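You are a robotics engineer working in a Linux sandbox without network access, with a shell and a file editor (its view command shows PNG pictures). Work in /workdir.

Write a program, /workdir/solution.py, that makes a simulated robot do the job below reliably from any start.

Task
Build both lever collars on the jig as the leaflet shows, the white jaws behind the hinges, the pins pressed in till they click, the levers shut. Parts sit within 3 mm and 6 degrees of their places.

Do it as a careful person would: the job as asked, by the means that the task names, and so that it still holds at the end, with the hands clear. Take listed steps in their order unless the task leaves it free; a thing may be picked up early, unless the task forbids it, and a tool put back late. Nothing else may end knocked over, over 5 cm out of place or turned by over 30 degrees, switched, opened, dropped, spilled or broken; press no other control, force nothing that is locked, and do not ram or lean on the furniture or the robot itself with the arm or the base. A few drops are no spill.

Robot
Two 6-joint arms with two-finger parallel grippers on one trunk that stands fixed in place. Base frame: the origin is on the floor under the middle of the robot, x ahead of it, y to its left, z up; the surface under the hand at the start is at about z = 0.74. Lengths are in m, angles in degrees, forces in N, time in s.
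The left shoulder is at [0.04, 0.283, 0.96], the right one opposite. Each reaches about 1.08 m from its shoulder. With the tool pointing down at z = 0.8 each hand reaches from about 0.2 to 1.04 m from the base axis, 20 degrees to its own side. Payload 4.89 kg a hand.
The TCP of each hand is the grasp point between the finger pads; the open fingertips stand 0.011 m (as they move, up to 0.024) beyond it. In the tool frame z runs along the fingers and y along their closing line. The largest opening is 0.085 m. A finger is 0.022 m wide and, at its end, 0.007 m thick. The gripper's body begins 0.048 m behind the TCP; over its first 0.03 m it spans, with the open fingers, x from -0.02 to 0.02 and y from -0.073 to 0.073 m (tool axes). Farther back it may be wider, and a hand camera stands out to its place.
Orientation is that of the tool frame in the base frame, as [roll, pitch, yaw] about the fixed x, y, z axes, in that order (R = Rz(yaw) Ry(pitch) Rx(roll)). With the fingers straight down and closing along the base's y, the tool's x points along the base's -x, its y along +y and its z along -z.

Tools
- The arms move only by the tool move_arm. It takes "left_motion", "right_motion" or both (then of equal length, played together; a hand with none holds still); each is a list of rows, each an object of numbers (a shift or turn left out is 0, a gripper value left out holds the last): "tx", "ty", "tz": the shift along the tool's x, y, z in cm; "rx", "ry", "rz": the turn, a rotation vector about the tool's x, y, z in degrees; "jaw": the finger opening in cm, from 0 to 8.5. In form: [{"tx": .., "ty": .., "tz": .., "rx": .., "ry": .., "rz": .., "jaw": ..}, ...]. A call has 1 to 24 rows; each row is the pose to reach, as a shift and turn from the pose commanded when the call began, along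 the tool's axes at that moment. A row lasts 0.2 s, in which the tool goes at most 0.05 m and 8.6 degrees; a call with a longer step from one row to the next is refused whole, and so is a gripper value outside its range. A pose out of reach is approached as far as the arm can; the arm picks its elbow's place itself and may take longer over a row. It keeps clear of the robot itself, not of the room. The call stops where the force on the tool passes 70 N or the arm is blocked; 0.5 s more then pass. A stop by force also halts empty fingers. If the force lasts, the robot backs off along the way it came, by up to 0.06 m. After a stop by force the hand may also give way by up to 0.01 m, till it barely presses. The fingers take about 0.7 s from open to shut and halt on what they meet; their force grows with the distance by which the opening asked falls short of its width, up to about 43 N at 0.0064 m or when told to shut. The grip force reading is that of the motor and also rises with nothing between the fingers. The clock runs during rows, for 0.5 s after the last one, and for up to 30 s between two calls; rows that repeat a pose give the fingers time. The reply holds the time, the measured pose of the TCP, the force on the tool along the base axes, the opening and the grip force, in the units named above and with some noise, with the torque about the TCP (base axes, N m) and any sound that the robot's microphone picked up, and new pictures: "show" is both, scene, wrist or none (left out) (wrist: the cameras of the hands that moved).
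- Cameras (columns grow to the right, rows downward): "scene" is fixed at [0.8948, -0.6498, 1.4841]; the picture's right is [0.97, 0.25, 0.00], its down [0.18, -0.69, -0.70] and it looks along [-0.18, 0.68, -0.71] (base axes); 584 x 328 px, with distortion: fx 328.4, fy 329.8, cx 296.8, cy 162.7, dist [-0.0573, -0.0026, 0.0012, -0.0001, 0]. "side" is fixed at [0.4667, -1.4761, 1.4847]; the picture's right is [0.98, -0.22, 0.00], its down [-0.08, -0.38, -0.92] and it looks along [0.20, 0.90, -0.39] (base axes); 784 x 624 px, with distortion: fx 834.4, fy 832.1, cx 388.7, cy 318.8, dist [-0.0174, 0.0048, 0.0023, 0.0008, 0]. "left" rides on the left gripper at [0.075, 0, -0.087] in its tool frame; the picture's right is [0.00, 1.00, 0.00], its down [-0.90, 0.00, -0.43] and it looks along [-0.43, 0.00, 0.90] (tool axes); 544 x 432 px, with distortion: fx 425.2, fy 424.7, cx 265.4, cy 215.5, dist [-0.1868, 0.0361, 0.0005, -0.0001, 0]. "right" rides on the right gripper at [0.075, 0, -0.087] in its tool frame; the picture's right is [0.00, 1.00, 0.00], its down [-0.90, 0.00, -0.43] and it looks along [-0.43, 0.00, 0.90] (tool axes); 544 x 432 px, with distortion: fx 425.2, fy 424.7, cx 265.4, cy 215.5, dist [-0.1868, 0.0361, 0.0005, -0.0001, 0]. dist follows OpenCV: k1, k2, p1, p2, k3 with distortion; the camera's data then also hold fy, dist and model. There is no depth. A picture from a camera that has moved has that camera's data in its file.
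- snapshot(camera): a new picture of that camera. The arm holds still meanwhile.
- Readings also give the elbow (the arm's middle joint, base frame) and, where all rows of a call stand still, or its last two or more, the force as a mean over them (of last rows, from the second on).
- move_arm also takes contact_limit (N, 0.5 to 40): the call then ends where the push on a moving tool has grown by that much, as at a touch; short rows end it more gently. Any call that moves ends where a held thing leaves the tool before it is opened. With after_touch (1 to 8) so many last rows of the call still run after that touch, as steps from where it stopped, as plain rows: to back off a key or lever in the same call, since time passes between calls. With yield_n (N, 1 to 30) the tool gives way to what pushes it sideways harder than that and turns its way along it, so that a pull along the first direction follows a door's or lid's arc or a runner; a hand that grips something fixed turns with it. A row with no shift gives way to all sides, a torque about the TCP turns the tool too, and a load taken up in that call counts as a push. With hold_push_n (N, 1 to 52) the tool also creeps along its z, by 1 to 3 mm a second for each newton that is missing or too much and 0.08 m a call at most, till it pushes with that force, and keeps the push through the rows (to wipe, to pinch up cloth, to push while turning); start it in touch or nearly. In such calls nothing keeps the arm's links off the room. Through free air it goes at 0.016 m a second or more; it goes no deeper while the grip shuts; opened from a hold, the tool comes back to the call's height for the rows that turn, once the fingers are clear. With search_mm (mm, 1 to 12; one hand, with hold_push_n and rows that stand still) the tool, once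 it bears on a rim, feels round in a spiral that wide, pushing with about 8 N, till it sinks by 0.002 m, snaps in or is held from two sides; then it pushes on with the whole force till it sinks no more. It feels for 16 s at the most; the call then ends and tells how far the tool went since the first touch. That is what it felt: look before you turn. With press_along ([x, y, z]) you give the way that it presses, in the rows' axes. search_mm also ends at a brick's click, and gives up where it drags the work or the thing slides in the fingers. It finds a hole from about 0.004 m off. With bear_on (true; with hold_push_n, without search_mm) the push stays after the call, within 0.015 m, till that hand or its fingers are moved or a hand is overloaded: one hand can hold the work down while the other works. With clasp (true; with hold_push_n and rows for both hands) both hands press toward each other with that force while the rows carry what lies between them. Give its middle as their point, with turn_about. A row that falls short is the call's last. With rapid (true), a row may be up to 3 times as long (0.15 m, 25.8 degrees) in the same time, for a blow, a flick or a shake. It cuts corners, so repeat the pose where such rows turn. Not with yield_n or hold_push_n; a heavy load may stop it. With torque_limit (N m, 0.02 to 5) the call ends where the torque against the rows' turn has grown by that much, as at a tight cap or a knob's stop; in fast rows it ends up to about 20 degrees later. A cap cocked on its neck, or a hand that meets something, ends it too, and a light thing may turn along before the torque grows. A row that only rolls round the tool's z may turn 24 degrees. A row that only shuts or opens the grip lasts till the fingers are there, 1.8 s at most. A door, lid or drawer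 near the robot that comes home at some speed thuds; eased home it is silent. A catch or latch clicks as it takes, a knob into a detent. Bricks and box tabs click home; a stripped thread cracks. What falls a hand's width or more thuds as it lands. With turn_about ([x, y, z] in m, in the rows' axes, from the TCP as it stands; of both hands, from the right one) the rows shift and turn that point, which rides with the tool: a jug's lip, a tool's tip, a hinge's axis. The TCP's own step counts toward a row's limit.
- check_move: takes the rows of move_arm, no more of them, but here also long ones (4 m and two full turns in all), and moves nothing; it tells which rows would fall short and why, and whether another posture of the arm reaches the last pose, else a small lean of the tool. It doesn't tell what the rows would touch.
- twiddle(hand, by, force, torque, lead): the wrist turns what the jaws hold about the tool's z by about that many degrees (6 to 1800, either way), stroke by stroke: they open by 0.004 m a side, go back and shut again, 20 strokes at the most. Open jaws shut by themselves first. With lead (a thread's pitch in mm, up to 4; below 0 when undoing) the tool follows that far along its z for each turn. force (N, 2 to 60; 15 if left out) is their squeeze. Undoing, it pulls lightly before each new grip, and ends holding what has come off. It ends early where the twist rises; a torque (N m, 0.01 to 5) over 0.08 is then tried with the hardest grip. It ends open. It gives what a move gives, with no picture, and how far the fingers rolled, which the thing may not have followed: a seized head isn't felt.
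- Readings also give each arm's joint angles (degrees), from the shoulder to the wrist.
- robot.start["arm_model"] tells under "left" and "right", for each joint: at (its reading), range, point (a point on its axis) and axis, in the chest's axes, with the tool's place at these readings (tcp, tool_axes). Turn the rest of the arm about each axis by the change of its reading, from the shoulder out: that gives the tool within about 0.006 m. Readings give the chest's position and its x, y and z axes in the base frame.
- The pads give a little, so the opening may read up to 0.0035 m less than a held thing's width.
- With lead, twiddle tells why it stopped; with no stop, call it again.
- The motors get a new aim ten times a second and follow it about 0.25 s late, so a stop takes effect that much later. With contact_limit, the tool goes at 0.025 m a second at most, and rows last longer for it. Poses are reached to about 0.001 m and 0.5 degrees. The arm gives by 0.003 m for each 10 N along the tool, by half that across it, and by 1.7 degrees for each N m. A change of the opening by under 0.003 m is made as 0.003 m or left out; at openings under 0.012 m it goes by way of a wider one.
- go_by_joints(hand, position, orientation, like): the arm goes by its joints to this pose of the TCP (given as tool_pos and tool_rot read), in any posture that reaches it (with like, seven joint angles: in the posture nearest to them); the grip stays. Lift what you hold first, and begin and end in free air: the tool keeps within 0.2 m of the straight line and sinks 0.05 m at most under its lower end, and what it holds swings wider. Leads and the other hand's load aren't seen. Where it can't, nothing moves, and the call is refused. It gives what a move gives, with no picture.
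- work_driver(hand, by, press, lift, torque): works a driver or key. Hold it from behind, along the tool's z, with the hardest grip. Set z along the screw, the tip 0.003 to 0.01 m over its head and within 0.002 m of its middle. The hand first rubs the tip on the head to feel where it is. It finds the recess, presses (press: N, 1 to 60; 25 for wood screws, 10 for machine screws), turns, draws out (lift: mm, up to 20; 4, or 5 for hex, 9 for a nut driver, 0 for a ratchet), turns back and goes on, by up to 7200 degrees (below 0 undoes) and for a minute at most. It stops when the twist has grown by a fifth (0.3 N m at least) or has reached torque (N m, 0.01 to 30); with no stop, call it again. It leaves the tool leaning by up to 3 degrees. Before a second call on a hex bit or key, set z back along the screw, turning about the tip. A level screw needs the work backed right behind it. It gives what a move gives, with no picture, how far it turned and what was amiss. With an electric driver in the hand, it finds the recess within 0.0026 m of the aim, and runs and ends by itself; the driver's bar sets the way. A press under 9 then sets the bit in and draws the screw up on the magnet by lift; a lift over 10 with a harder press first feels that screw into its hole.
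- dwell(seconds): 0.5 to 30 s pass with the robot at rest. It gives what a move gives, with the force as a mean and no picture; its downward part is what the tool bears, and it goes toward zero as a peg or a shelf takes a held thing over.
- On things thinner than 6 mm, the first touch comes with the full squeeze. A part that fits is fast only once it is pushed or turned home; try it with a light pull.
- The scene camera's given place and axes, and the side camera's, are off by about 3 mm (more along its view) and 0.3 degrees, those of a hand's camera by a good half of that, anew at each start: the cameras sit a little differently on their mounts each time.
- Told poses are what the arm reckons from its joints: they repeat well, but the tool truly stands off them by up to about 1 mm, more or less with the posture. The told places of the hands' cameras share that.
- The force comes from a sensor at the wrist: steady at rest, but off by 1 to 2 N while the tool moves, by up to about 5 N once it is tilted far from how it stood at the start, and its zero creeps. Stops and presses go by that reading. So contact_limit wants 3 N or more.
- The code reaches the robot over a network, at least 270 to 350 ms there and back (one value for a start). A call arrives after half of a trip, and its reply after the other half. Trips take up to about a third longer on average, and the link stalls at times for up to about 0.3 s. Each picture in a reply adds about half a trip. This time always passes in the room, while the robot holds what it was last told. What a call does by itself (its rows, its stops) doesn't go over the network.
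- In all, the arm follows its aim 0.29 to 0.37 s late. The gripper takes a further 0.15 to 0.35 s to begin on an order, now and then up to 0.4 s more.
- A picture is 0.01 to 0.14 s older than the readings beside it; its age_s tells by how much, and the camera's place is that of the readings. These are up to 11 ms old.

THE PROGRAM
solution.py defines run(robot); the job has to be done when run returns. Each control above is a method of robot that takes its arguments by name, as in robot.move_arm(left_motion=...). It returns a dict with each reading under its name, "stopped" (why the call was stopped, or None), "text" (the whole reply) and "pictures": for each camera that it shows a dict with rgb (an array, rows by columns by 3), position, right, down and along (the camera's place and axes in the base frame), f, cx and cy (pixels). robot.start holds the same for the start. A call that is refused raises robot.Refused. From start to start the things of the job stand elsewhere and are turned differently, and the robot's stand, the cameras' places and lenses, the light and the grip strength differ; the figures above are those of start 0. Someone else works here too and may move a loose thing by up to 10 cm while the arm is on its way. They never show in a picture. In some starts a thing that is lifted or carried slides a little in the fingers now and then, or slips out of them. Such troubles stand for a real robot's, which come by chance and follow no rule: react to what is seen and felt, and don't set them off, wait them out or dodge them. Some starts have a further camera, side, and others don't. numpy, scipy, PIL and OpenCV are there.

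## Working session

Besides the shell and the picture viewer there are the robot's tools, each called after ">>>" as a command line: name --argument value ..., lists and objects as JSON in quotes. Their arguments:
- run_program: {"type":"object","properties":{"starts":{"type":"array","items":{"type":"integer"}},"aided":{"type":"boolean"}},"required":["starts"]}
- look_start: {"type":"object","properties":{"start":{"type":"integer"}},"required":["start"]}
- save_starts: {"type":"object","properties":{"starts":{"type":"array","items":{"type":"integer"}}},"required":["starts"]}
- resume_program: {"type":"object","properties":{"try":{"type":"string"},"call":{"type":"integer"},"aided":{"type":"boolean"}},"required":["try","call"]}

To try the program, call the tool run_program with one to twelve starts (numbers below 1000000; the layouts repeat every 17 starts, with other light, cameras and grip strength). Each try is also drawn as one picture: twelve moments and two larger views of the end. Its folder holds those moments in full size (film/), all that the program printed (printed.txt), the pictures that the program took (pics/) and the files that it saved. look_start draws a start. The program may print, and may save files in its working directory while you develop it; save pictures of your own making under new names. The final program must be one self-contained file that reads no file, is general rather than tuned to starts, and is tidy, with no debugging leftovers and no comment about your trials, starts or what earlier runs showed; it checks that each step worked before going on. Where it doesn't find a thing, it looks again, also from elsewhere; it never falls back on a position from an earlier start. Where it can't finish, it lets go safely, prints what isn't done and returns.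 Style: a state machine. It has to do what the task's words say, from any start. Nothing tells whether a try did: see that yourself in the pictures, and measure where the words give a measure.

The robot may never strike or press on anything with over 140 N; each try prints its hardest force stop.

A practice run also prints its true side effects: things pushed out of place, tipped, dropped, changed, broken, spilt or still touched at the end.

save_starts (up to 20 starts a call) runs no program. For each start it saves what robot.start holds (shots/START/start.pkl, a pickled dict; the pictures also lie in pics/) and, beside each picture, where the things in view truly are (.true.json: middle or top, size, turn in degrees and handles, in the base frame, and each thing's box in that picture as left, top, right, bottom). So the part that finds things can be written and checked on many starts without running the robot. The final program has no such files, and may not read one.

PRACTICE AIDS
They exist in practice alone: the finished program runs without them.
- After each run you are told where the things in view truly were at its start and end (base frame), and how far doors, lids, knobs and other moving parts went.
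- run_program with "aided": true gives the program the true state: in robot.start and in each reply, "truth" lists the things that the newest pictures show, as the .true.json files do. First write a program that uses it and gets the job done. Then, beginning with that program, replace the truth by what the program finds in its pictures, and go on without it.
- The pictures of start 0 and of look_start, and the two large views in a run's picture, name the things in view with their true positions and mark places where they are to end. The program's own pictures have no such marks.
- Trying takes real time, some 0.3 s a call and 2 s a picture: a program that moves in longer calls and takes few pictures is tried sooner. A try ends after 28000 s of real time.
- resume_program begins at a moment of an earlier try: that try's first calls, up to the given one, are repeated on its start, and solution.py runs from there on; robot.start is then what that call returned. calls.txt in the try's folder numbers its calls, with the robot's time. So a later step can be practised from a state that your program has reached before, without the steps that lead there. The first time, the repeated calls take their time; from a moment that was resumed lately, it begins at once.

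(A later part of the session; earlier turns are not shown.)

>>> run_program --starts '[127,128,129,130,131,132,133,134,135,136,137,138]'

```text
start 127: the program ran to its end; ended at 1073 s after 450 calls; force stops 0; side effects: none; picture: runs/027_start127/film.png
truly, at the start (base frame, m): collar ring middle [0.804, 0.316, 0.765], turned 4.0 degrees; clamp jaw middle [0.679, -0.24, 0.767], turned 0.0 degrees; rubber pad middle [0.679, -0.29, 0.767], turned 0.0 degrees; rubber pad middle [0.679, -0.34, 0.767], turned 0.0 degrees; rubber pad middle [0.679, -0.39, 0.767], turned 0.0 degrees; cam lever middle [0.823, 0.106, 0.764], turned -109.0 degrees; collar ring middle [0.668, 0.309, 0.767], turned -68.0 degrees; clamp jaw middle [0.739, -0.34, 0.767], turned 0.0 degrees; rubber pad middle [0.739, -0.39, 0.767], turned 0.0 degrees; rubber pad middle [0.739, -0.24, 0.767], turned 0.0 degrees; rubber pad middle [0.739, -0.29, 0.767], turned 0.0 degrees; cam lever middle [0.835, 0.21, 0.764], turned 180.0 degrees; hinge pin middle [0.815, -0.27, 0.774], turned -90.0 degrees; hinge pin middle [0.815, -0.34, 0.774], turned -90.0 degrees; collar jig middle [0.727, -0.07, 0.762], turned -90.0 degrees; collar board middle [0.765, -0.07, 0.761], turned -90.0 degrees
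truly, at the end (base frame, m): collar ring middle [0.727, -0.12, 0.784], turned -180.0 degrees; clamp jaw middle [0.708, -0.005, 0.786], turned 178.0 degrees; rubber pad middle [0.735, -0.034, 0.786], turned -90.0 degrees; rubber pad middle [0.736, 0.024, 0.786], turned 89.0 degrees; rubber pad middle [0.735, -0.149, 0.786], turned -90.0 degrees; cam lever middle [0.703, -0.03, 0.784], turned 180.0 degrees; collar ring middle [0.727, -0.005, 0.784], turned 180.0 degrees; clamp jaw middle [0.706, -0.12, 0.786], turned -180.0 degrees; rubber pad middle [0.764, -0.121, 0.786], turned 0.0 degrees; rubber pad middle [0.764, -0.005, 0.786], turned -1.0 degrees; rubber pad middle [0.735, -0.092, 0.786], turned 90.0 degrees; cam lever middle [0.703, -0.145, 0.784], turned 180.0 degrees; hinge pin middle [0.689, -0.005, 0.789], turned 166.0 degrees; hinge pin middle [0.689, -0.12, 0.789], turned 166.0 degrees; collar jig middle [0.727, -0.07, 0.762], turned -90.0 degrees
step: ring 1
step: ring 2
step: jaw in ring 1
step: jaw in ring 2
step: pad 1 in ring 1
step: pad 2 in ring 1
trouble: the pad has left the fingers
step: pad 2 in ring 1
step: pad 3 in ring 1
step: pad 1 in ring 2
step: pad 2 in ring 2
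step: pad 3 in ring 2
step: pad 3 in ring 2
step: lever of ring 1
step: lever of ring 2
step: pin of ring 1
step: pin of ring 2
step: shutting the lever of ring 1
step: shutting the lever of ring 2
both collars are built

start 128: the program ran to its end; ended at 1007 s after 435 calls; force stops 0; side effects: none; picture: runs/027_start128/film.png
truly, at the start (base frame, m): collar ring middle [0.697, 0.12, 0.77], turned 180.0 degrees; clamp jaw middle [0.679, -0.24, 0.767], turned 0.0 degrees; rubber pad middle [0.679, -0.29, 0.767], turned 0.0 degrees; rubber pad middle [0.679, -0.34, 0.767], turned 0.0 degrees; rubber pad middle [0.679, -0.39, 0.767], turned 0.0 degrees; cam lever middle [0.835, 0.11, 0.764], turned 180.0 degrees; collar ring middle [0.711, 0.327, 0.765], turned 106.0 degrees; clamp jaw middle [0.739, -0.34, 0.767], turned 0.0 degrees; rubber pad middle [0.739, -0.39, 0.767], turned 0.0 degrees; rubber pad middle [0.739, -0.24, 0.767], turned 0.0 degrees; rubber pad middle [0.739, -0.29, 0.767], turned 0.0 degrees; cam lever middle [0.835, 0.21, 0.764], turned 180.0 degrees; hinge pin middle [0.811, -0.251, 0.757], turned -128.0 degrees; hinge pin middle [0.815, -0.34, 0.774], turned -90.0 degrees; collar jig middle [0.727, -0.07, 0.762], turned -90.0 degrees; collar board middle [0.765, -0.07, 0.761], turned -90.0 degrees
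truly, at the end (base frame, m): collar ring middle [0.727, -0.006, 0.784], turned -179.0 degrees; clamp jaw middle [0.707, -0.006, 0.786], turned -179.0 degrees; rubber pad middle [0.735, 0.023, 0.786], turned 90.0 degrees; rubber pad middle [0.763, -0.12, 0.786], turned 0.0 degrees; rubber pad middle [0.734, -0.092, 0.786], turned 90.0 degrees; cam lever middle [0.703, -0.031, 0.784], turned -179.0 degrees; collar ring middle [0.726, -0.12, 0.784], turned -180.0 degrees; clamp jaw middle [0.706, -0.121, 0.786], turned -180.0 degrees; rubber pad middle [0.735, -0.149, 0.786], turned -90.0 degrees; rubber pad middle [0.764, -0.006, 0.786], turned 1.0 degrees; rubber pad middle [0.735, -0.034, 0.786], turned -89.0 degrees; cam lever middle [0.702, -0.146, 0.784], turned -180.0 degrees; hinge pin middle [0.688, -0.121, 0.789], turned -138.0 degrees; hinge pin middle [0.689, -0.006, 0.789], turned -120.0 degrees; spray bottle trigger middle [0.262, -0.702, 0.985], turned to -0.0 degrees (shut 0.0, open 20.0); collar jig middle [0.727, -0.07, 0.762], turned -90.0 degrees
truly, parts that move: spray bottle trigger turns from 0 (shut) to 20 (open) degrees: -0 at the start, -0 to -0 on the way, -0 at the end
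step: ring 1
step: ring 2
step: jaw in ring 1
step: jaw in ring 2
step: pad 1 in ring 1
step: pad 2 in ring 1
step: pad 3 in ring 1
step: pad 1 in ring 2
step: pad 2 in ring 2
step: pad 3 in ring 2
step: lever of ring 1
step: lever of ring 2
step: pin of ring 1
step: pin of ring 2
step: pin of ring 2
step: shutting the lever of ring 1
step: shutting the lever of ring 2
both collars are built

start 129: the program ran to its end; ended at 1146 s after 492 calls; force stops 0; side effects: none; picture: runs/027_start129/film.png
truly, at the start (base frame, m): collar ring middle [0.747, 0.17, 0.77], turned 180.0 degrees; clamp jaw middle [0.729, -0.19, 0.767], turned 0.0 degrees; rubber pad middle [0.729, -0.24, 0.767], turned 0.0 degrees; rubber pad middle [0.729, -0.29, 0.767], turned 0.0 degrees; rubber pad middle [0.729, -0.34, 0.767], turned 0.0 degrees; cam lever middle [0.902, 0.169, 0.764], turned -115.0 degrees; collar ring middle [0.693, 0.344, 0.767], turned 98.0 degrees; clamp jaw middle [0.789, -0.29, 0.767], turned 0.0 degrees; rubber pad middle [0.789, -0.34, 0.767], turned 0.0 degrees; rubber pad middle [0.789, -0.19, 0.767], turned 0.0 degrees; rubber pad middle [0.789, -0.24, 0.767], turned 0.0 degrees; cam lever middle [0.862, 0.361, 0.753], turned 84.0 degrees; hinge pin middle [0.865, -0.22, 0.774], turned -90.0 degrees; hinge pin middle [0.881, -0.29, 0.757], turned -52.0 degrees; collar jig middle [0.777, -0.02, 0.762], turned -90.0 degrees; collar board middle [0.815, -0.02, 0.761], turned -90.0 degrees
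truly, at the end (base frame, m): collar ring middle [0.777, 0.045, 0.784], turned -179.0 degrees; clamp jaw middle [0.757, 0.044, 0.786], turned -179.0 degrees; rubber pad middle [0.784, 0.073, 0.786], turned 92.0 degrees; rubber pad middle [0.814, -0.071, 0.786], turned 0.0 degrees; rubber pad middle [0.784, -0.042, 0.786], turned 90.0 degrees; cam lever middle [0.754, 0.019, 0.784], turned -178.0 degrees; collar ring middle [0.776, -0.071, 0.784], turned -180.0 degrees; clamp jaw middle [0.757, -0.071, 0.786], turned -180.0 degrees; rubber pad middle [0.785, -0.099, 0.786], turned -90.0 degrees; rubber pad middle [0.814, 0.046, 0.786], turned 1.0 degrees; rubber pad middle [0.786, 0.016, 0.786], turned -89.0 degrees; cam lever middle [0.753, -0.096, 0.784], turned -179.0 degrees; hinge pin middle [0.739, 0.044, 0.789], turned -124.0 degrees; hinge pin middle [0.739, -0.071, 0.789], turned -142.0 degrees; spray bottle trigger middle [0.312, -0.652, 0.985], turned to -0.0 degrees (shut 0.0, open 20.0); spray bottle middle [0.28, -0.67, 0.895], turned -150.0 degrees
truly, parts that move: spray bottle trigger turns from 0 (shut) to 20 (open) degrees: -0 at the start, -0 to -0 on the way, -0 at the end
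step: ring 1
step: ring 2
step: jaw in ring 1
step: jaw in ring 2
step: pad 1 in ring 1
step: pad 2 in ring 1
step: pad 3 in ring 1
step: pad 1 in ring 2
step: pad 2 in ring 2
step: pad 3 in ring 2
step: lever of ring 1
step: lever of ring 2
step: lever of ring 2
step: lever of ring 2
step: pin of ring 1
step: pin of ring 2
step: pin of ring 2
trouble: the pin has left the fingers
step: pin of ring 2
step: shutting the lever of ring 1
step: shutting the lever of ring 2
both collars are built

start 130: the program ran to its end; ended at 1041 s after 443 calls; force stops 0; side effects: none; picture: runs/027_start130/film.png
truly, at the start (base frame, m): collar ring middle [0.696, 0.17, 0.77], turned -180.0 degrees; clamp jaw middle [0.679, -0.19, 0.767], turned 0.0 degrees; rubber pad middle [0.679, -0.24, 0.767], turned 0.0 degrees; rubber pad middle [0.679, -0.29, 0.767], turned 0.0 degrees; rubber pad middle [0.679, -0.34, 0.767], turned 0.0 degrees; cam lever middle [0.835, 0.16, 0.764], turned -180.0 degrees; collar ring middle [0.668, 0.361, 0.766], turned -164.0 degrees; clamp jaw middle [0.739, -0.29, 0.767], turned 0.0 degrees; rubber pad middle [0.739, -0.34, 0.767], turned 0.0 degrees; rubber pad middle [0.739, -0.19, 0.767], turned 0.0 degrees; rubber pad middle [0.739, -0.24, 0.767], turned 0.0 degrees; cam lever middle [0.832, 0.3, 0.764], turned 75.0 degrees; hinge pin middle [0.815, -0.22, 0.774], turned -90.0 degrees; hinge pin middle [0.811, -0.273, 0.757], turned -173.0 degrees; collar jig middle [0.727, -0.02, 0.762], turned -90.0 degrees; collar board middle [0.765, -0.02, 0.761], turned -90.0 degrees
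truly, at the end (base frame, m): collar ring middle [0.726, 0.044, 0.784], turned -180.0 degrees; clamp jaw middle [0.706, 0.045, 0.786], turned -180.0 degrees; rubber pad middle [0.735, 0.073, 0.786], turned 90.0 degrees; rubber pad middle [0.763, -0.07, 0.786], turned 1.0 degrees; rubber pad middle [0.734, -0.041, 0.786], turned 90.0 degrees; cam lever middle [0.703, 0.02, 0.784], turned -179.0 degrees; collar ring middle [0.726, -0.07, 0.784], turned -180.0 degrees; clamp jaw middle [0.706, -0.071, 0.786], turned -179.0 degrees; rubber pad middle [0.735, -0.099, 0.786], turned -89.0 degrees; rubber pad middle [0.763, 0.045, 0.786], turned 0.0 degrees; rubber pad middle [0.735, 0.016, 0.786], turned -90.0 degrees; cam lever middle [0.702, -0.095, 0.784], turned -180.0 degrees; hinge pin middle [0.688, 0.044, 0.789], turned 165.0 degrees; hinge pin middle [0.688, -0.07, 0.789], turned -105.0 degrees
step: ring 1
step: ring 2
step: jaw in ring 1
step: jaw in ring 2
step: pad 1 in ring 1
step: pad 2 in ring 1
step: pad 3 in ring 1
step: pad 1 in ring 2
step: pad 2 in ring 2
step: pad 3 in ring 2
step: lever of ring 1
step: lever of ring 2
step: pin of ring 1
step: pin of ring 2
trouble: the pin has left the fingers
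step: pin of ring 2
step: pin of ring 2
step: shutting the lever of ring 1
step: shutting the lever of ring 2
both collars are built

start 131: the program ran to its end; ended at 1401 s after 504 calls; force stops 0; side effects: none; picture: runs/027_start131/film.png
truly, at the start (base frame, m): collar ring middle [0.747, 0.07, 0.77], turned 180.0 degrees; clamp jaw middle [0.729, -0.29, 0.767], turned 0.0 degrees; rubber pad middle [0.729, -0.34, 0.767], turned 0.0 degrees; rubber pad middle [0.729, -0.39, 0.767], turned 0.0 degrees; rubber pad middle [0.729, -0.44, 0.767], turned 0.0 degrees; cam lever middle [0.86, 0.075, 0.764], turned -125.0 degrees; collar ring middle [0.698, 0.181, 0.77], turned -61.0 degrees; clamp jaw middle [0.789, -0.39, 0.767], turned 0.0 degrees; rubber pad middle [0.789, -0.44, 0.767], turned 0.0 degrees; rubber pad middle [0.789, -0.29, 0.767], turned 0.0 degrees; rubber pad middle [0.789, -0.34, 0.767], turned 0.0 degrees; cam lever middle [0.886, 0.221, 0.764], turned 150.0 degrees; hinge pin middle [0.865, -0.32, 0.774], turned -90.0 degrees; hinge pin middle [0.876, -0.403, 0.757], turned -32.0 degrees; collar jig middle [0.777, -0.12, 0.762], turned -90.0 degrees; collar board middle [0.815, -0.12, 0.761], turned -90.0 degrees
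truly, at the end (base frame, m): collar ring middle [0.776, -0.055, 0.784], turned 180.0 degrees; clamp jaw middle [0.756, -0.055, 0.786], turned 180.0 degrees; rubber pad middle [0.785, -0.026, 0.786], turned 90.0 degrees; rubber pad middle [0.814, -0.169, 0.786], turned 2.0 degrees; rubber pad middle [0.785, -0.199, 0.786], turned -88.0 degrees; cam lever middle [0.754, -0.196, 0.784], turned -178.0 degrees; collar ring middle [0.777, -0.17, 0.784], turned -178.0 degrees; clamp jaw middle [0.757, -0.171, 0.786], turned -178.0 degrees; rubber pad middle [0.789, -0.397, 0.764], turned 0.0 degrees; rubber pad middle [0.813, -0.055, 0.786], turned 0.0 degrees; rubber pad middle [0.785, -0.083, 0.786], turned -90.0 degrees; cam lever middle [0.753, -0.079, 0.784], turned -180.0 degrees; hinge pin middle [0.738, -0.054, 0.789], turned 165.0 degrees; hinge pin middle [0.739, -0.171, 0.789], turned -130.0 degrees; collar jig middle [0.777, -0.12, 0.762], turned -90.0 degrees; spray bottle trigger middle [0.312, -0.752, 0.985], turned to -0.0 degrees (shut 0.0, open 20.0)
truly, parts that move: spray bottle trigger turns from 0 (shut) to 20 (open) degrees: -0 at the start, -0 to -0 on the way, -0 at the end
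step: ring 1
step: ring 2
step: jaw in ring 1
step: jaw in ring 2
step: pad 1 in ring 1
step: pad 2 in ring 1
step: pad 3 in ring 1
step: pad 1 in ring 2
step: pad 2 in ring 2
trouble: the pad has left the fingers
a pad can't be found
step: pad 2 in ring 2
step: lever of ring 1
step: lever of ring 2
step: lever of ring 2
step: pin of ring 1
step: pin of ring 2
step: shutting the lever of ring 1
step: shutting the lever of ring 2
not done: pad 3 in ring 2

start 132: the program ran to its end; ended at 990 s after 428 calls; force stops 0; side effects: none; picture: runs/027_start132/film.png
truly, at the start (base frame, m): collar ring middle [0.691, 0.204, 0.77], turned 172.0 degrees; clamp jaw middle [0.729, -0.19, 0.767], turned 0.0 degrees; rubber pad middle [0.729, -0.24, 0.767], turned 0.0 degrees; rubber pad middle [0.729, -0.29, 0.767], turned 0.0 degrees; rubber pad middle [0.729, -0.34, 0.767], turned 0.0 degrees; cam lever middle [0.893, 0.17, 0.764], turned 149.0 degrees; collar ring middle [0.731, 0.358, 0.766], turned 50.0 degrees; clamp jaw middle [0.789, -0.29, 0.767], turned 0.0 degrees; rubber pad middle [0.789, -0.34, 0.767], turned 0.0 degrees; rubber pad middle [0.789, -0.19, 0.767], turned 0.0 degrees; rubber pad middle [0.789, -0.24, 0.767], turned 0.0 degrees; cam lever middle [0.913, 0.333, 0.753], turned 87.0 degrees; hinge pin middle [0.865, -0.22, 0.774], turned -90.0 degrees; hinge pin middle [0.865, -0.29, 0.774], turned -90.0 degrees; collar jig middle [0.777, -0.02, 0.762], turned -90.0 degrees
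truly, at the end (base frame, m): collar ring middle [0.776, 0.045, 0.784], turned -178.0 degrees; clamp jaw middle [0.756, 0.044, 0.786], turned -178.0 degrees; rubber pad middle [0.784, 0.073, 0.786], turned 91.0 degrees; rubber pad middle [0.813, -0.071, 0.786], turned 0.0 degrees; rubber pad middle [0.784, -0.042, 0.786], turned 90.0 degrees; cam lever middle [0.753, 0.019, 0.784], turned -178.0 degrees; collar ring middle [0.776, -0.07, 0.784], turned 180.0 degrees; clamp jaw middle [0.756, -0.07, 0.786], turned 180.0 degrees; rubber pad middle [0.785, -0.099, 0.786], turned -90.0 degrees; rubber pad middle [0.814, 0.046, 0.786], turned 1.0 degrees; rubber pad middle [0.786, 0.016, 0.786], turned -88.0 degrees; cam lever middle [0.753, -0.095, 0.784], turned 180.0 degrees; hinge pin middle [0.738, 0.043, 0.789], turned 166.0 degrees; hinge pin middle [0.738, -0.07, 0.789], turned 165.0 degrees; spray bottle middle [0.28, -0.67, 0.895], turned -150.0 degrees
step: ring 1
step: ring 2
step: jaw in ring 1
step: jaw in ring 2
step: pad 1 in ring 1
step: pad 2 in ring 1
step: pad 3 in ring 1
step: pad 1 in ring 2
step: pad 2 in ring 2
step: pad 3 in ring 2
step: lever of ring 1
step: lever of ring 2
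step: lever of ring 2
step: lever of ring 2
step: pin of ring 1
step: pin of ring 2
step: shutting the lever of ring 1
step: shutting the lever of ring 2
both collars are built

start 133: the program ran to its end; ended at 1129 s after 505 calls; force stops 0; side effects: none; picture: runs/027_start133/film.png
truly, at the start (base frame, m): collar ring middle [0.771, 0.078, 0.77], turned 87.0 degrees; clamp jaw middle [0.779, -0.29, 0.767], turned 0.0 degrees; rubber pad middle [0.779, -0.34, 0.767], turned 0.0 degrees; rubber pad middle [0.779, -0.39, 0.767], turned 0.0 degrees; rubber pad middle [0.779, -0.44, 0.767], turned 0.0 degrees; cam lever middle [0.916, 0.062, 0.764], turned -19.0 degrees; collar ring middle [0.946, 0.153, 0.77], turned 179.0 degrees; clamp jaw middle [0.839, -0.39, 0.767], turned 0.0 degrees; rubber pad middle [0.839, -0.44, 0.767], turned 0.0 degrees; rubber pad middle [0.839, -0.29, 0.767], turned 0.0 degrees; rubber pad middle [0.839, -0.34, 0.767], turned 0.0 degrees; cam lever middle [0.924, 0.264, 0.746], turned 179.0 degrees; hinge pin middle [0.915, -0.32, 0.774], turned -90.0 degrees; hinge pin middle [0.915, -0.39, 0.774], turned -90.0 degrees; collar jig middle [0.827, -0.12, 0.762], turned -90.0 degrees; collar board middle [0.865, -0.12, 0.761], turned -90.0 degrees
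truly, at the end (base frame, m): collar ring middle [0.827, -0.055, 0.784], turned 180.0 degrees; clamp jaw middle [0.807, -0.055, 0.786], turned 179.0 degrees; rubber pad middle [0.835, -0.027, 0.786], turned 90.0 degrees; rubber pad middle [0.864, -0.17, 0.786], turned 0.0 degrees; rubber pad middle [0.835, -0.143, 0.786], turned 90.0 degrees; cam lever middle [0.803, -0.081, 0.784], turned 180.0 degrees; collar ring middle [0.827, -0.171, 0.784], turned 180.0 degrees; clamp jaw middle [0.807, -0.171, 0.786], turned -180.0 degrees; rubber pad middle [0.835, -0.199, 0.786], turned -90.0 degrees; rubber pad middle [0.864, -0.055, 0.786], turned 0.0 degrees; rubber pad middle [0.835, -0.084, 0.786], turned -90.0 degrees; cam lever middle [0.803, -0.196, 0.784], turned -180.0 degrees; hinge pin middle [0.789, -0.055, 0.789], turned 164.0 degrees; hinge pin middle [0.789, -0.171, 0.789], turned 164.0 degrees; spray bottle trigger middle [0.362, -0.752, 0.985], turned to -0.0 degrees (shut 0.0, open 20.0)
truly, parts that move: spray bottle trigger turns from 0 (shut) to 20 (open) degrees: -0 at the start, -0 to -0 on the way, -0 at the end
step: ring 1
step: ring 2
step: jaw in ring 1
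step: jaw in ring 2
step: pad 1 in ring 1
step: pad 2 in ring 1
step: pad 3 in ring 1
step: pad 1 in ring 2
step: pad 2 in ring 2
step: pad 3 in ring 2
step: lever of ring 1
step: lever of ring 1
step: lever of ring 2
step: lever of ring 2
trouble: the lever has left the fingers
step: lever of ring 2
step: lever of ring 2
step: pin of ring 1
step: pin of ring 2
step: shutting the lever of ring 1
step: shutting the lever of ring 2
both collars are built

start 134: the program ran to its end; ended at 991 s after 433 calls; force stops 0; side effects: none; picture: runs/027_start134/film.png
truly, at the start (base frame, m): collar ring middle [0.688, 0.132, 0.77], turned -53.0 degrees; clamp jaw middle [0.729, -0.24, 0.767], turned 0.0 degrees; rubber pad middle [0.729, -0.29, 0.767], turned 0.0 degrees; rubber pad middle [0.729, -0.34, 0.767], turned 0.0 degrees; rubber pad middle [0.729, -0.39, 0.767], turned 0.0 degrees; cam lever middle [0.871, 0.122, 0.764], turned 75.0 degrees; collar ring middle [0.87, 0.325, 0.765], turned 76.0 degrees; clamp jaw middle [0.789, -0.34, 0.767], turned 0.0 degrees; rubber pad middle [0.789, -0.39, 0.767], turned 0.0 degrees; rubber pad middle [0.789, -0.24, 0.767], turned 0.0 degrees; rubber pad middle [0.789, -0.29, 0.767], turned 0.0 degrees; cam lever middle [0.868, 0.21, 0.764], turned 55.0 degrees; hinge pin middle [0.877, -0.251, 0.757], turned 88.0 degrees; hinge pin middle [0.865, -0.34, 0.774], turned -90.0 degrees; collar jig middle [0.777, -0.07, 0.762], turned -90.0 degrees; collar board middle [0.815, -0.07, 0.761], turned -90.0 degrees
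truly, at the end (base frame, m): collar ring middle [0.777, -0.005, 0.784], turned 180.0 degrees; clamp jaw middle [0.757, -0.005, 0.786], turned 180.0 degrees; rubber pad middle [0.786, 0.024, 0.786], turned 90.0 degrees; rubber pad middle [0.813, -0.119, 0.786], turned -1.0 degrees; rubber pad middle [0.784, -0.091, 0.786], turned 90.0 degrees; cam lever middle [0.753, -0.03, 0.784], turned 180.0 degrees; collar ring middle [0.776, -0.12, 0.784], turned 180.0 degrees; clamp jaw middle [0.756, -0.119, 0.786], turned 180.0 degrees; rubber pad middle [0.784, -0.149, 0.786], turned -90.0 degrees; rubber pad middle [0.814, -0.005, 0.786], turned -1.0 degrees; rubber pad middle [0.785, -0.033, 0.786], turned -91.0 degrees; cam lever middle [0.752, -0.144, 0.784], turned 180.0 degrees; hinge pin middle [0.738, -0.12, 0.789], turned -163.0 degrees; hinge pin middle [0.739, -0.004, 0.789], turned 164.0 degrees
step: ring 1
step: ring 2
step: jaw in ring 1
step: jaw in ring 2
step: pad 1 in ring 1
step: pad 2 in ring 1
step: pad 3 in ring 1
step: pad 1 in ring 2
step: pad 2 in ring 2
step: pad 3 in ring 2
step: lever of ring 1
step: lever of ring 2
step: pin of ring 1
step: pin of ring 2
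step: pin of ring 2
step: shutting the lever of ring 1
step: shutting the lever of ring 2
both collars are built

start 135: the program ran to its end; ended at 1072 s after 458 calls; force stops 0; side effects: none; picture: runs/027_start135/film.png
truly, at the start (base frame, m): collar ring middle [0.647, 0.17, 0.77], turned 180.0 degrees; clamp jaw middle [0.629, -0.19, 0.767], turned 0.0 degrees; rubber pad middle [0.629, -0.24, 0.767], turned 0.0 degrees; rubber pad middle [0.629, -0.29, 0.767], turned 0.0 degrees; rubber pad middle [0.629, -0.34, 0.767], turned 0.0 degrees; cam lever middle [0.79, 0.149, 0.764], turned 14.0 degrees; collar ring middle [0.647, 0.353, 0.768], turned -63.0 degrees; clamp jaw middle [0.689, -0.29, 0.767], turned 0.0 degrees; rubber pad middle [0.689, -0.34, 0.767], turned 0.0 degrees; rubber pad middle [0.689, -0.19, 0.767], turned 0.0 degrees; rubber pad middle [0.689, -0.24, 0.767], turned 0.0 degrees; cam lever middle [0.779, 0.244, 0.764], turned 83.0 degrees; hinge pin middle [0.768, -0.207, 0.757], turned 87.0 degrees; hinge pin middle [0.778, -0.28, 0.757], turned -155.0 degrees; collar jig middle [0.677, -0.02, 0.762], turned -90.0 degrees; collar board middle [0.715, -0.02, 0.761], turned -90.0 degrees
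truly, at the end (base frame, m): collar ring middle [0.676, 0.045, 0.784], turned -179.0 degrees; clamp jaw middle [0.656, 0.045, 0.786], turned 180.0 degrees; rubber pad middle [0.684, 0.074, 0.786], turned 91.0 degrees; rubber pad middle [0.713, -0.07, 0.786], turned 0.0 degrees; rubber pad middle [0.684, -0.042, 0.786], turned 91.0 degrees; cam lever middle [0.652, 0.02, 0.784], turned -180.0 degrees; collar ring middle [0.676, -0.07, 0.784], turned -180.0 degrees; clamp jaw middle [0.656, -0.07, 0.786], turned -180.0 degrees; rubber pad middle [0.684, -0.099, 0.786], turned -90.0 degrees; rubber pad middle [0.713, 0.046, 0.786], turned 1.0 degrees; rubber pad middle [0.685, 0.017, 0.786], turned -89.0 degrees; cam lever middle [0.652, -0.095, 0.784], turned -179.0 degrees; hinge pin middle [0.638, -0.071, 0.789], turned -161.0 degrees; hinge pin middle [0.638, 0.044, 0.789], turned -162.0 degrees; spray bottle trigger middle [0.212, -0.652, 0.985], turned to -0.0 degrees (shut 0.0, open 20.0)
truly, parts that move: spray bottle trigger turns from 0 (shut) to 20 (open) degrees: -0 at the start, -0 to -0 on the way, -0 at the end
step: ring 1
step: ring 2
step: jaw in ring 1
step: jaw in ring 2
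step: pad 1 in ring 1
step: pad 2 in ring 1
step: pad 3 in ring 1
step: pad 1 in ring 2
step: pad 2 in ring 2
step: pad 3 in ring 2
step: lever of ring 1
step: lever of ring 2
step: pin of ring 1
step: pin of ring 1
step: pin of ring 2
step: pin of ring 2
step: shutting the lever of ring 1
step: shutting the lever of ring 2
both collars are built

start 136: the program ran to its end; ended at 1171 s after 481 calls; force stops 0; side effects: none; picture: runs/027_start136/film.png
truly, at the start (base frame, m): collar ring middle [0.797, 0.17, 0.77], turned 180.0 degrees; clamp jaw middle [0.779, -0.19, 0.767], turned 0.0 degrees; rubber pad middle [0.779, -0.24, 0.767], turned 0.0 degrees; rubber pad middle [0.779, -0.29, 0.767], turned 0.0 degrees; rubber pad middle [0.779, -0.34, 0.767], turned 0.0 degrees; cam lever middle [0.909, 0.179, 0.764], turned 72.0 degrees; collar ring middle [0.745, 0.314, 0.77], turned 128.0 degrees; clamp jaw middle [0.839, -0.29, 0.767], turned 0.0 degrees; rubber pad middle [0.839, -0.34, 0.767], turned 0.0 degrees; rubber pad middle [0.839, -0.19, 0.767], turned 0.0 degrees; rubber pad middle [0.839, -0.24, 0.767], turned 0.0 degrees; cam lever middle [0.935, 0.26, 0.764], turned 180.0 degrees; hinge pin middle [0.915, -0.22, 0.774], turned -90.0 degrees; hinge pin middle [0.915, -0.29, 0.774], turned -90.0 degrees; collar jig middle [0.827, -0.02, 0.762], turned -90.0 degrees; collar board middle [0.865, -0.02, 0.761], turned -90.0 degrees
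truly, at the end (base frame, m): collar ring middle [0.827, 0.045, 0.784], turned 180.0 degrees; clamp jaw middle [0.807, 0.045, 0.786], turned 180.0 degrees; rubber pad middle [0.835, 0.073, 0.786], turned 90.0 degrees; rubber pad middle [0.864, -0.07, 0.786], turned 0.0 degrees; rubber pad middle [0.835, -0.041, 0.786], turned 90.0 degrees; cam lever middle [0.803, 0.02, 0.784], turned 180.0 degrees; collar ring middle [0.827, -0.07, 0.784], turned 180.0 degrees; clamp jaw middle [0.807, -0.07, 0.786], turned 180.0 degrees; rubber pad middle [0.835, -0.099, 0.786], turned -91.0 degrees; rubber pad middle [0.863, 0.044, 0.786], turned 0.0 degrees; rubber pad middle [0.835, 0.016, 0.786], turned -91.0 degrees; cam lever middle [0.803, -0.095, 0.784], turned 179.0 degrees; hinge pin middle [0.789, 0.045, 0.789], turned -76.0 degrees; hinge pin middle [0.789, -0.07, 0.789], turned 164.0 degrees; spray bottle trigger middle [0.362, -0.652, 0.985], turned to -0.0 degrees (shut 0.0, open 20.0); spray bottle middle [0.33, -0.67, 0.895], turned -150.0 degrees
truly, parts that move: spray bottle trigger turns from 0 (shut) to 20 (open) degrees: -0 at the start, -0 to -0 on the way, -0 at the end
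step: ring 1
step: ring 2
trouble: the ring is not where it was
step: ring 2
step: jaw in ring 1
step: jaw in ring 2
step: pad 1 in ring 1
step: pad 2 in ring 1
step: pad 3 in ring 1
step: pad 1 in ring 2
step: pad 2 in ring 2
step: pad 3 in ring 2
step: lever of ring 1
step: lever of ring 2
step: lever of ring 2
step: pin of ring 1
step: pin of ring 2
step: shutting the lever of ring 1
step: shutting the lever of ring 2
amiss: ring 1
step: ring 1
amiss: shutting the lever of ring 1
step: shutting the lever of ring 1
both collars are built

start 137: the program ran to its end; ended at 959 s after 406 calls; force stops 0; side effects: none; picture: runs/027_start137/film.png
truly, at the start (base frame, m): collar ring middle [0.711, 0.203, 0.77], turned -103.0 degrees; clamp jaw middle [0.729, -0.19, 0.767], turned 0.0 degrees; rubber pad middle [0.729, -0.24, 0.767], turned 0.0 degrees; rubber pad middle [0.729, -0.29, 0.767], turned 0.0 degrees; rubber pad middle [0.729, -0.34, 0.767], turned 0.0 degrees; cam lever middle [0.885, 0.16, 0.764], turned 180.0 degrees; collar ring middle [0.698, 0.328, 0.77], turned -140.0 degrees; clamp jaw middle [0.789, -0.29, 0.767], turned 0.0 degrees; rubber pad middle [0.789, -0.34, 0.767], turned 0.0 degrees; rubber pad middle [0.789, -0.19, 0.767], turned 0.0 degrees; rubber pad middle [0.789, -0.24, 0.767], turned 0.0 degrees; cam lever middle [0.866, 0.352, 0.76], turned -42.0 degrees; hinge pin middle [0.865, -0.22, 0.774], turned -90.0 degrees; hinge pin middle [0.865, -0.29, 0.774], turned -90.0 degrees; collar jig middle [0.777, -0.02, 0.762], turned -90.0 degrees; collar board middle [0.815, -0.02, 0.761], turned -90.0 degrees
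truly, at the end (base frame, m): collar ring middle [0.777, 0.044, 0.784], turned 180.0 degrees; clamp jaw middle [0.757, 0.044, 0.786], turned 180.0 degrees; rubber pad middle [0.786, 0.073, 0.786], turned 90.0 degrees; rubber pad middle [0.813, -0.071, 0.786], turned 0.0 degrees; rubber pad middle [0.784, -0.042, 0.786], turned 90.0 degrees; cam lever middle [0.753, 0.019, 0.784], turned -180.0 degrees; collar ring middle [0.776, -0.071, 0.784], turned -180.0 degrees; clamp jaw middle [0.756, -0.071, 0.786], turned -180.0 degrees; rubber pad middle [0.785, -0.099, 0.786], turned -90.0 degrees; rubber pad middle [0.814, 0.044, 0.786], turned 0.0 degrees; rubber pad middle [0.786, 0.016, 0.786], turned -90.0 degrees; cam lever middle [0.753, -0.096, 0.784], turned -180.0 degrees; hinge pin middle [0.739, 0.044, 0.789], turned 166.0 degrees; hinge pin middle [0.738, -0.071, 0.789], turned 165.0 degrees; spray bottle middle [0.28, -0.67, 0.895], turned -150.0 degrees
truly, parts that move: spray bottle trigger turns from 0 (shut) to 20 (open) degrees: -0 at the start, -0 to -0 on the way, -0 at the end
step: ring 1
step: ring 2
trouble: the ring is not where it was
step: ring 2
step: jaw in ring 1
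step: jaw in ring 2
step: pad 1 in ring 1
step: pad 2 in ring 1
step: pad 3 in ring 1
step: pad 1 in ring 2
step: pad 2 in ring 2
step: pad 3 in ring 2
step: lever of ring 1
step: lever of ring 2
step: pin of ring 1
step: pin of ring 2
step: shutting the lever of ring 1
step: shutting the lever of ring 2
both collars are built

start 138: the program ran to its end; ended at 944 s after 400 calls; force stops 0; side effects: none; picture: runs/027_start138/film.png
truly, at the start (base frame, m): collar ring middle [0.661, 0.16, 0.77], turned 14.0 degrees; clamp jaw middle [0.629, -0.24, 0.767], turned 0.0 degrees; rubber pad middle [0.629, -0.29, 0.767], turned 0.0 degrees; rubber pad middle [0.629, -0.34, 0.767], turned 0.0 degrees; rubber pad middle [0.629, -0.39, 0.767], turned 0.0 degrees; cam lever middle [0.785, 0.105, 0.764], turned -64.0 degrees; collar ring middle [0.598, 0.282, 0.77], turned 85.0 degrees; clamp jaw middle [0.689, -0.34, 0.767], turned 0.0 degrees; rubber pad middle [0.689, -0.39, 0.767], turned 0.0 degrees; rubber pad middle [0.689, -0.24, 0.767], turned 0.0 degrees; rubber pad middle [0.689, -0.29, 0.767], turned 0.0 degrees; cam lever middle [0.77, 0.255, 0.764], turned 143.0 degrees; hinge pin middle [0.765, -0.27, 0.774], turned -90.0 degrees; hinge pin middle [0.765, -0.34, 0.774], turned -90.0 degrees; collar jig middle [0.677, -0.07, 0.762], turned -90.0 degrees; collar board middle [0.715, -0.07, 0.761], turned -90.0 degrees
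truly, at the end (base frame, m): collar ring middle [0.676, -0.005, 0.784], turned 180.0 degrees; clamp jaw middle [0.657, -0.005, 0.786], turned 180.0 degrees; rubber pad middle [0.685, 0.024, 0.786], turned 90.0 degrees; rubber pad middle [0.713, -0.121, 0.786], turned 0.0 degrees; rubber pad middle [0.685, -0.092, 0.786], turned 90.0 degrees; cam lever middle [0.653, -0.03, 0.784], turned -180.0 degrees; collar ring middle [0.676, -0.12, 0.784], turned 180.0 degrees; clamp jaw middle [0.656, -0.12, 0.786], turned 180.0 degrees; rubber pad middle [0.685, -0.149, 0.786], turned -90.0 degrees; rubber pad middle [0.713, -0.004, 0.786], turned 0.0 degrees; rubber pad middle [0.685, -0.033, 0.786], turned -90.0 degrees; cam lever middle [0.652, -0.145, 0.784], turned 179.0 degrees; hinge pin middle [0.638, -0.005, 0.789], turned 165.0 degrees; hinge pin middle [0.638, -0.12, 0.789], turned 165.0 degrees; collar jig middle [0.677, -0.07, 0.762], turned -90.0 degrees; collar board middle [0.715, -0.07, 0.761], turned -90.0 degrees
step: ring 1
step: ring 2
step: jaw in ring 1
step: jaw in ring 2
step: pad 1 in ring 1
step: pad 2 in ring 1
step: pad 3 in ring 1
step: pad 1 in ring 2
step: pad 2 in ring 2
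step: pad 3 in ring 2
step: lever of ring 1
step: lever of ring 2
trouble: the lever has left the fingers
step: lever of ring 2
step: pin of ring 1
step: pin of ring 2
step: shutting the lever of ring 1
step: shutting the lever of ring 2
both collars are built
```

```bash
cd /workdir && ls runs/027_start131 && tail -40 runs/027_start131/printed.txt && wc -l src/*.py && cmp solution.py final_v7.py && echo same
```

```text
calls.txt
film
film.png
pics
printed.txt
solution.py
step: ring 1
step: ring 2
step: jaw in ring 1
step: jaw in ring 2
step: pad 1 in ring 1
step: pad 2 in ring 1
step: pad 3 in ring 1
step: pad 1 in ring 2
step: pad 2 in ring 2
trouble: the pad has left the fingers
a pad can't be found
step: pad 2 in ring 2
step: lever of ring 1
step: lever of ring 2
step: lever of ring 2
step: pin of ring 1
step: pin of ring 2
step: shutting the lever of ring 1
step: shutting the lever of ring 2
not done: pad 3 in ring 2
   220 src/a_geometry.py
   252 src/b_parts.py
   238 src/c_vision.py
   140 src/d_arm.py
    86 src/e_world.py
   271 src/f_find.py
   132 src/g_plan.py
   746 src/h_job.py
  2085 total
same
```

View /workdir/runs/027_start131/film.png

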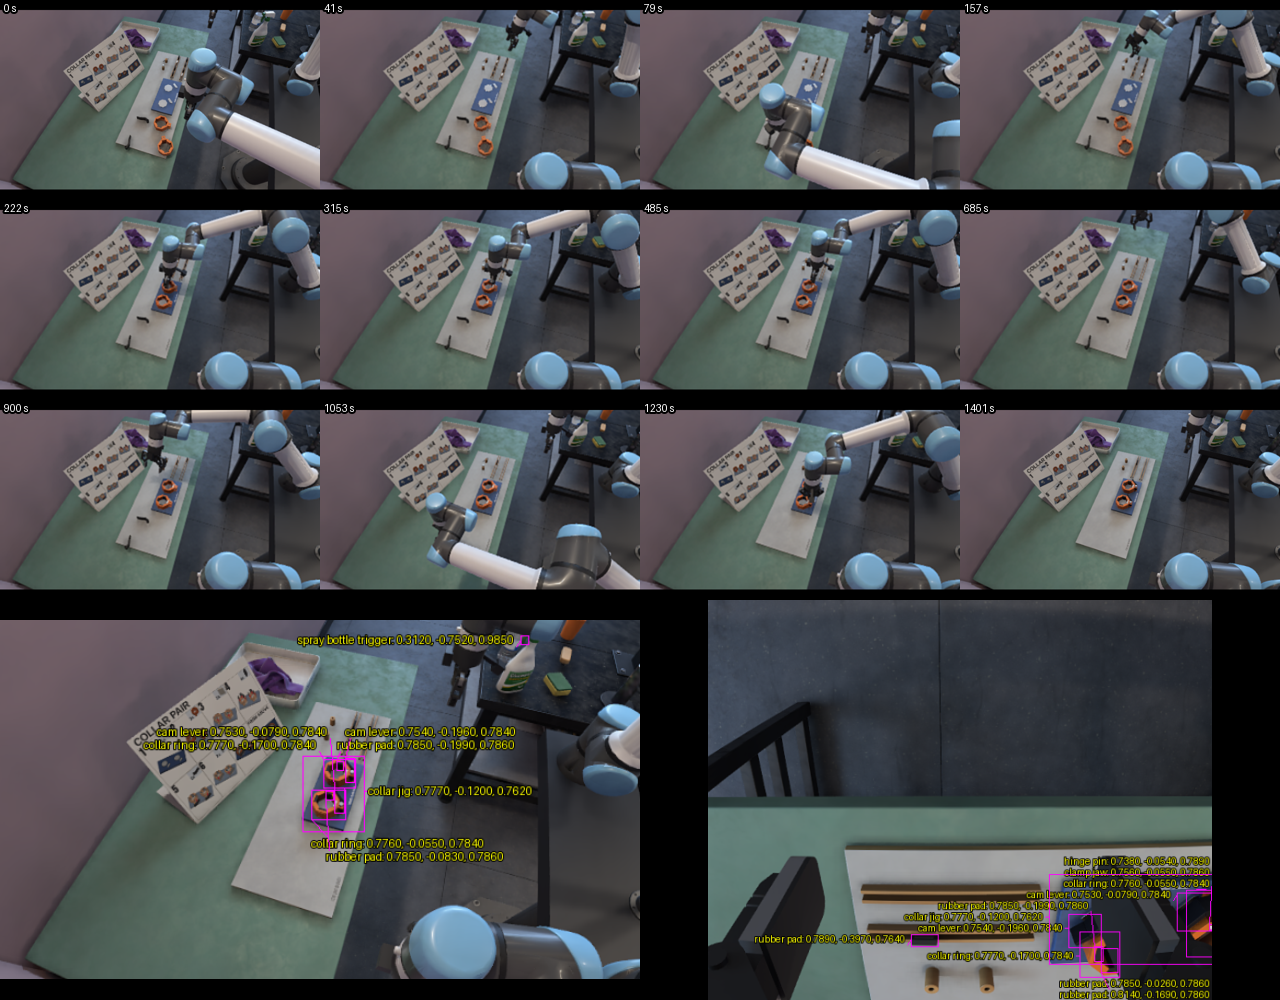

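```bash
cd /workdir && ls runs/027_start131/pics | wc -l && cat dev/lst.py dev/m2.py && grep -n "left the tool" runs/027_start131/calls.txt | head; python3 dev/lst.py runs/027_start131 0 400 | tail -120
```

```text
246
import glob,json,os,sys
D=sys.argv[1]; lo,hi=int(sys.argv[2]),int(sys.argv[3])
out=[]
for f in sorted(glob.glob(f'runs/{D}/pics/*.json')):
    if 'true' in f: continue
    d=json.load(open(f)); n=os.path.basename(f); k=int(n.split('_')[0])
    if lo<=k<=hi and 'position' in d: out.append(f"{n[:-5]}{[round(x*1000) for x in d['position']]}".replace(' ',''))
print(' '.join(out))
import cv2,numpy as np,sys,glob
out,cols,sc=sys.argv[1],int(sys.argv[2]),float(sys.argv[3]); ims=[]
for a in sys.argv[4:]:
    D,ns=a.split(':')
    for n in ns.split(','):
        f=sorted(glob.glob(f'runs/{D}/pics/{int(n):03d}_*.png'))[0]
        im=cv2.imread(f); im=(255*(im/255.)**.75).astype('u1'); im=cv2.resize(im,(int(544*sc),int(432*sc)),interpolation=cv2.INTER_AREA)
        cv2.putText(im,f'{D[9:]} {n}',(5,18),0,.55,(0,255,255),1,cv2.LINE_AA); ims.append(im)
while len(ims)%cols: ims.append(ims[0]*0)
cv2.imwrite(out,np.vstack([np.hstack(ims[i:i+cols]) for i in range(0,len(ims),cols)]))
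```

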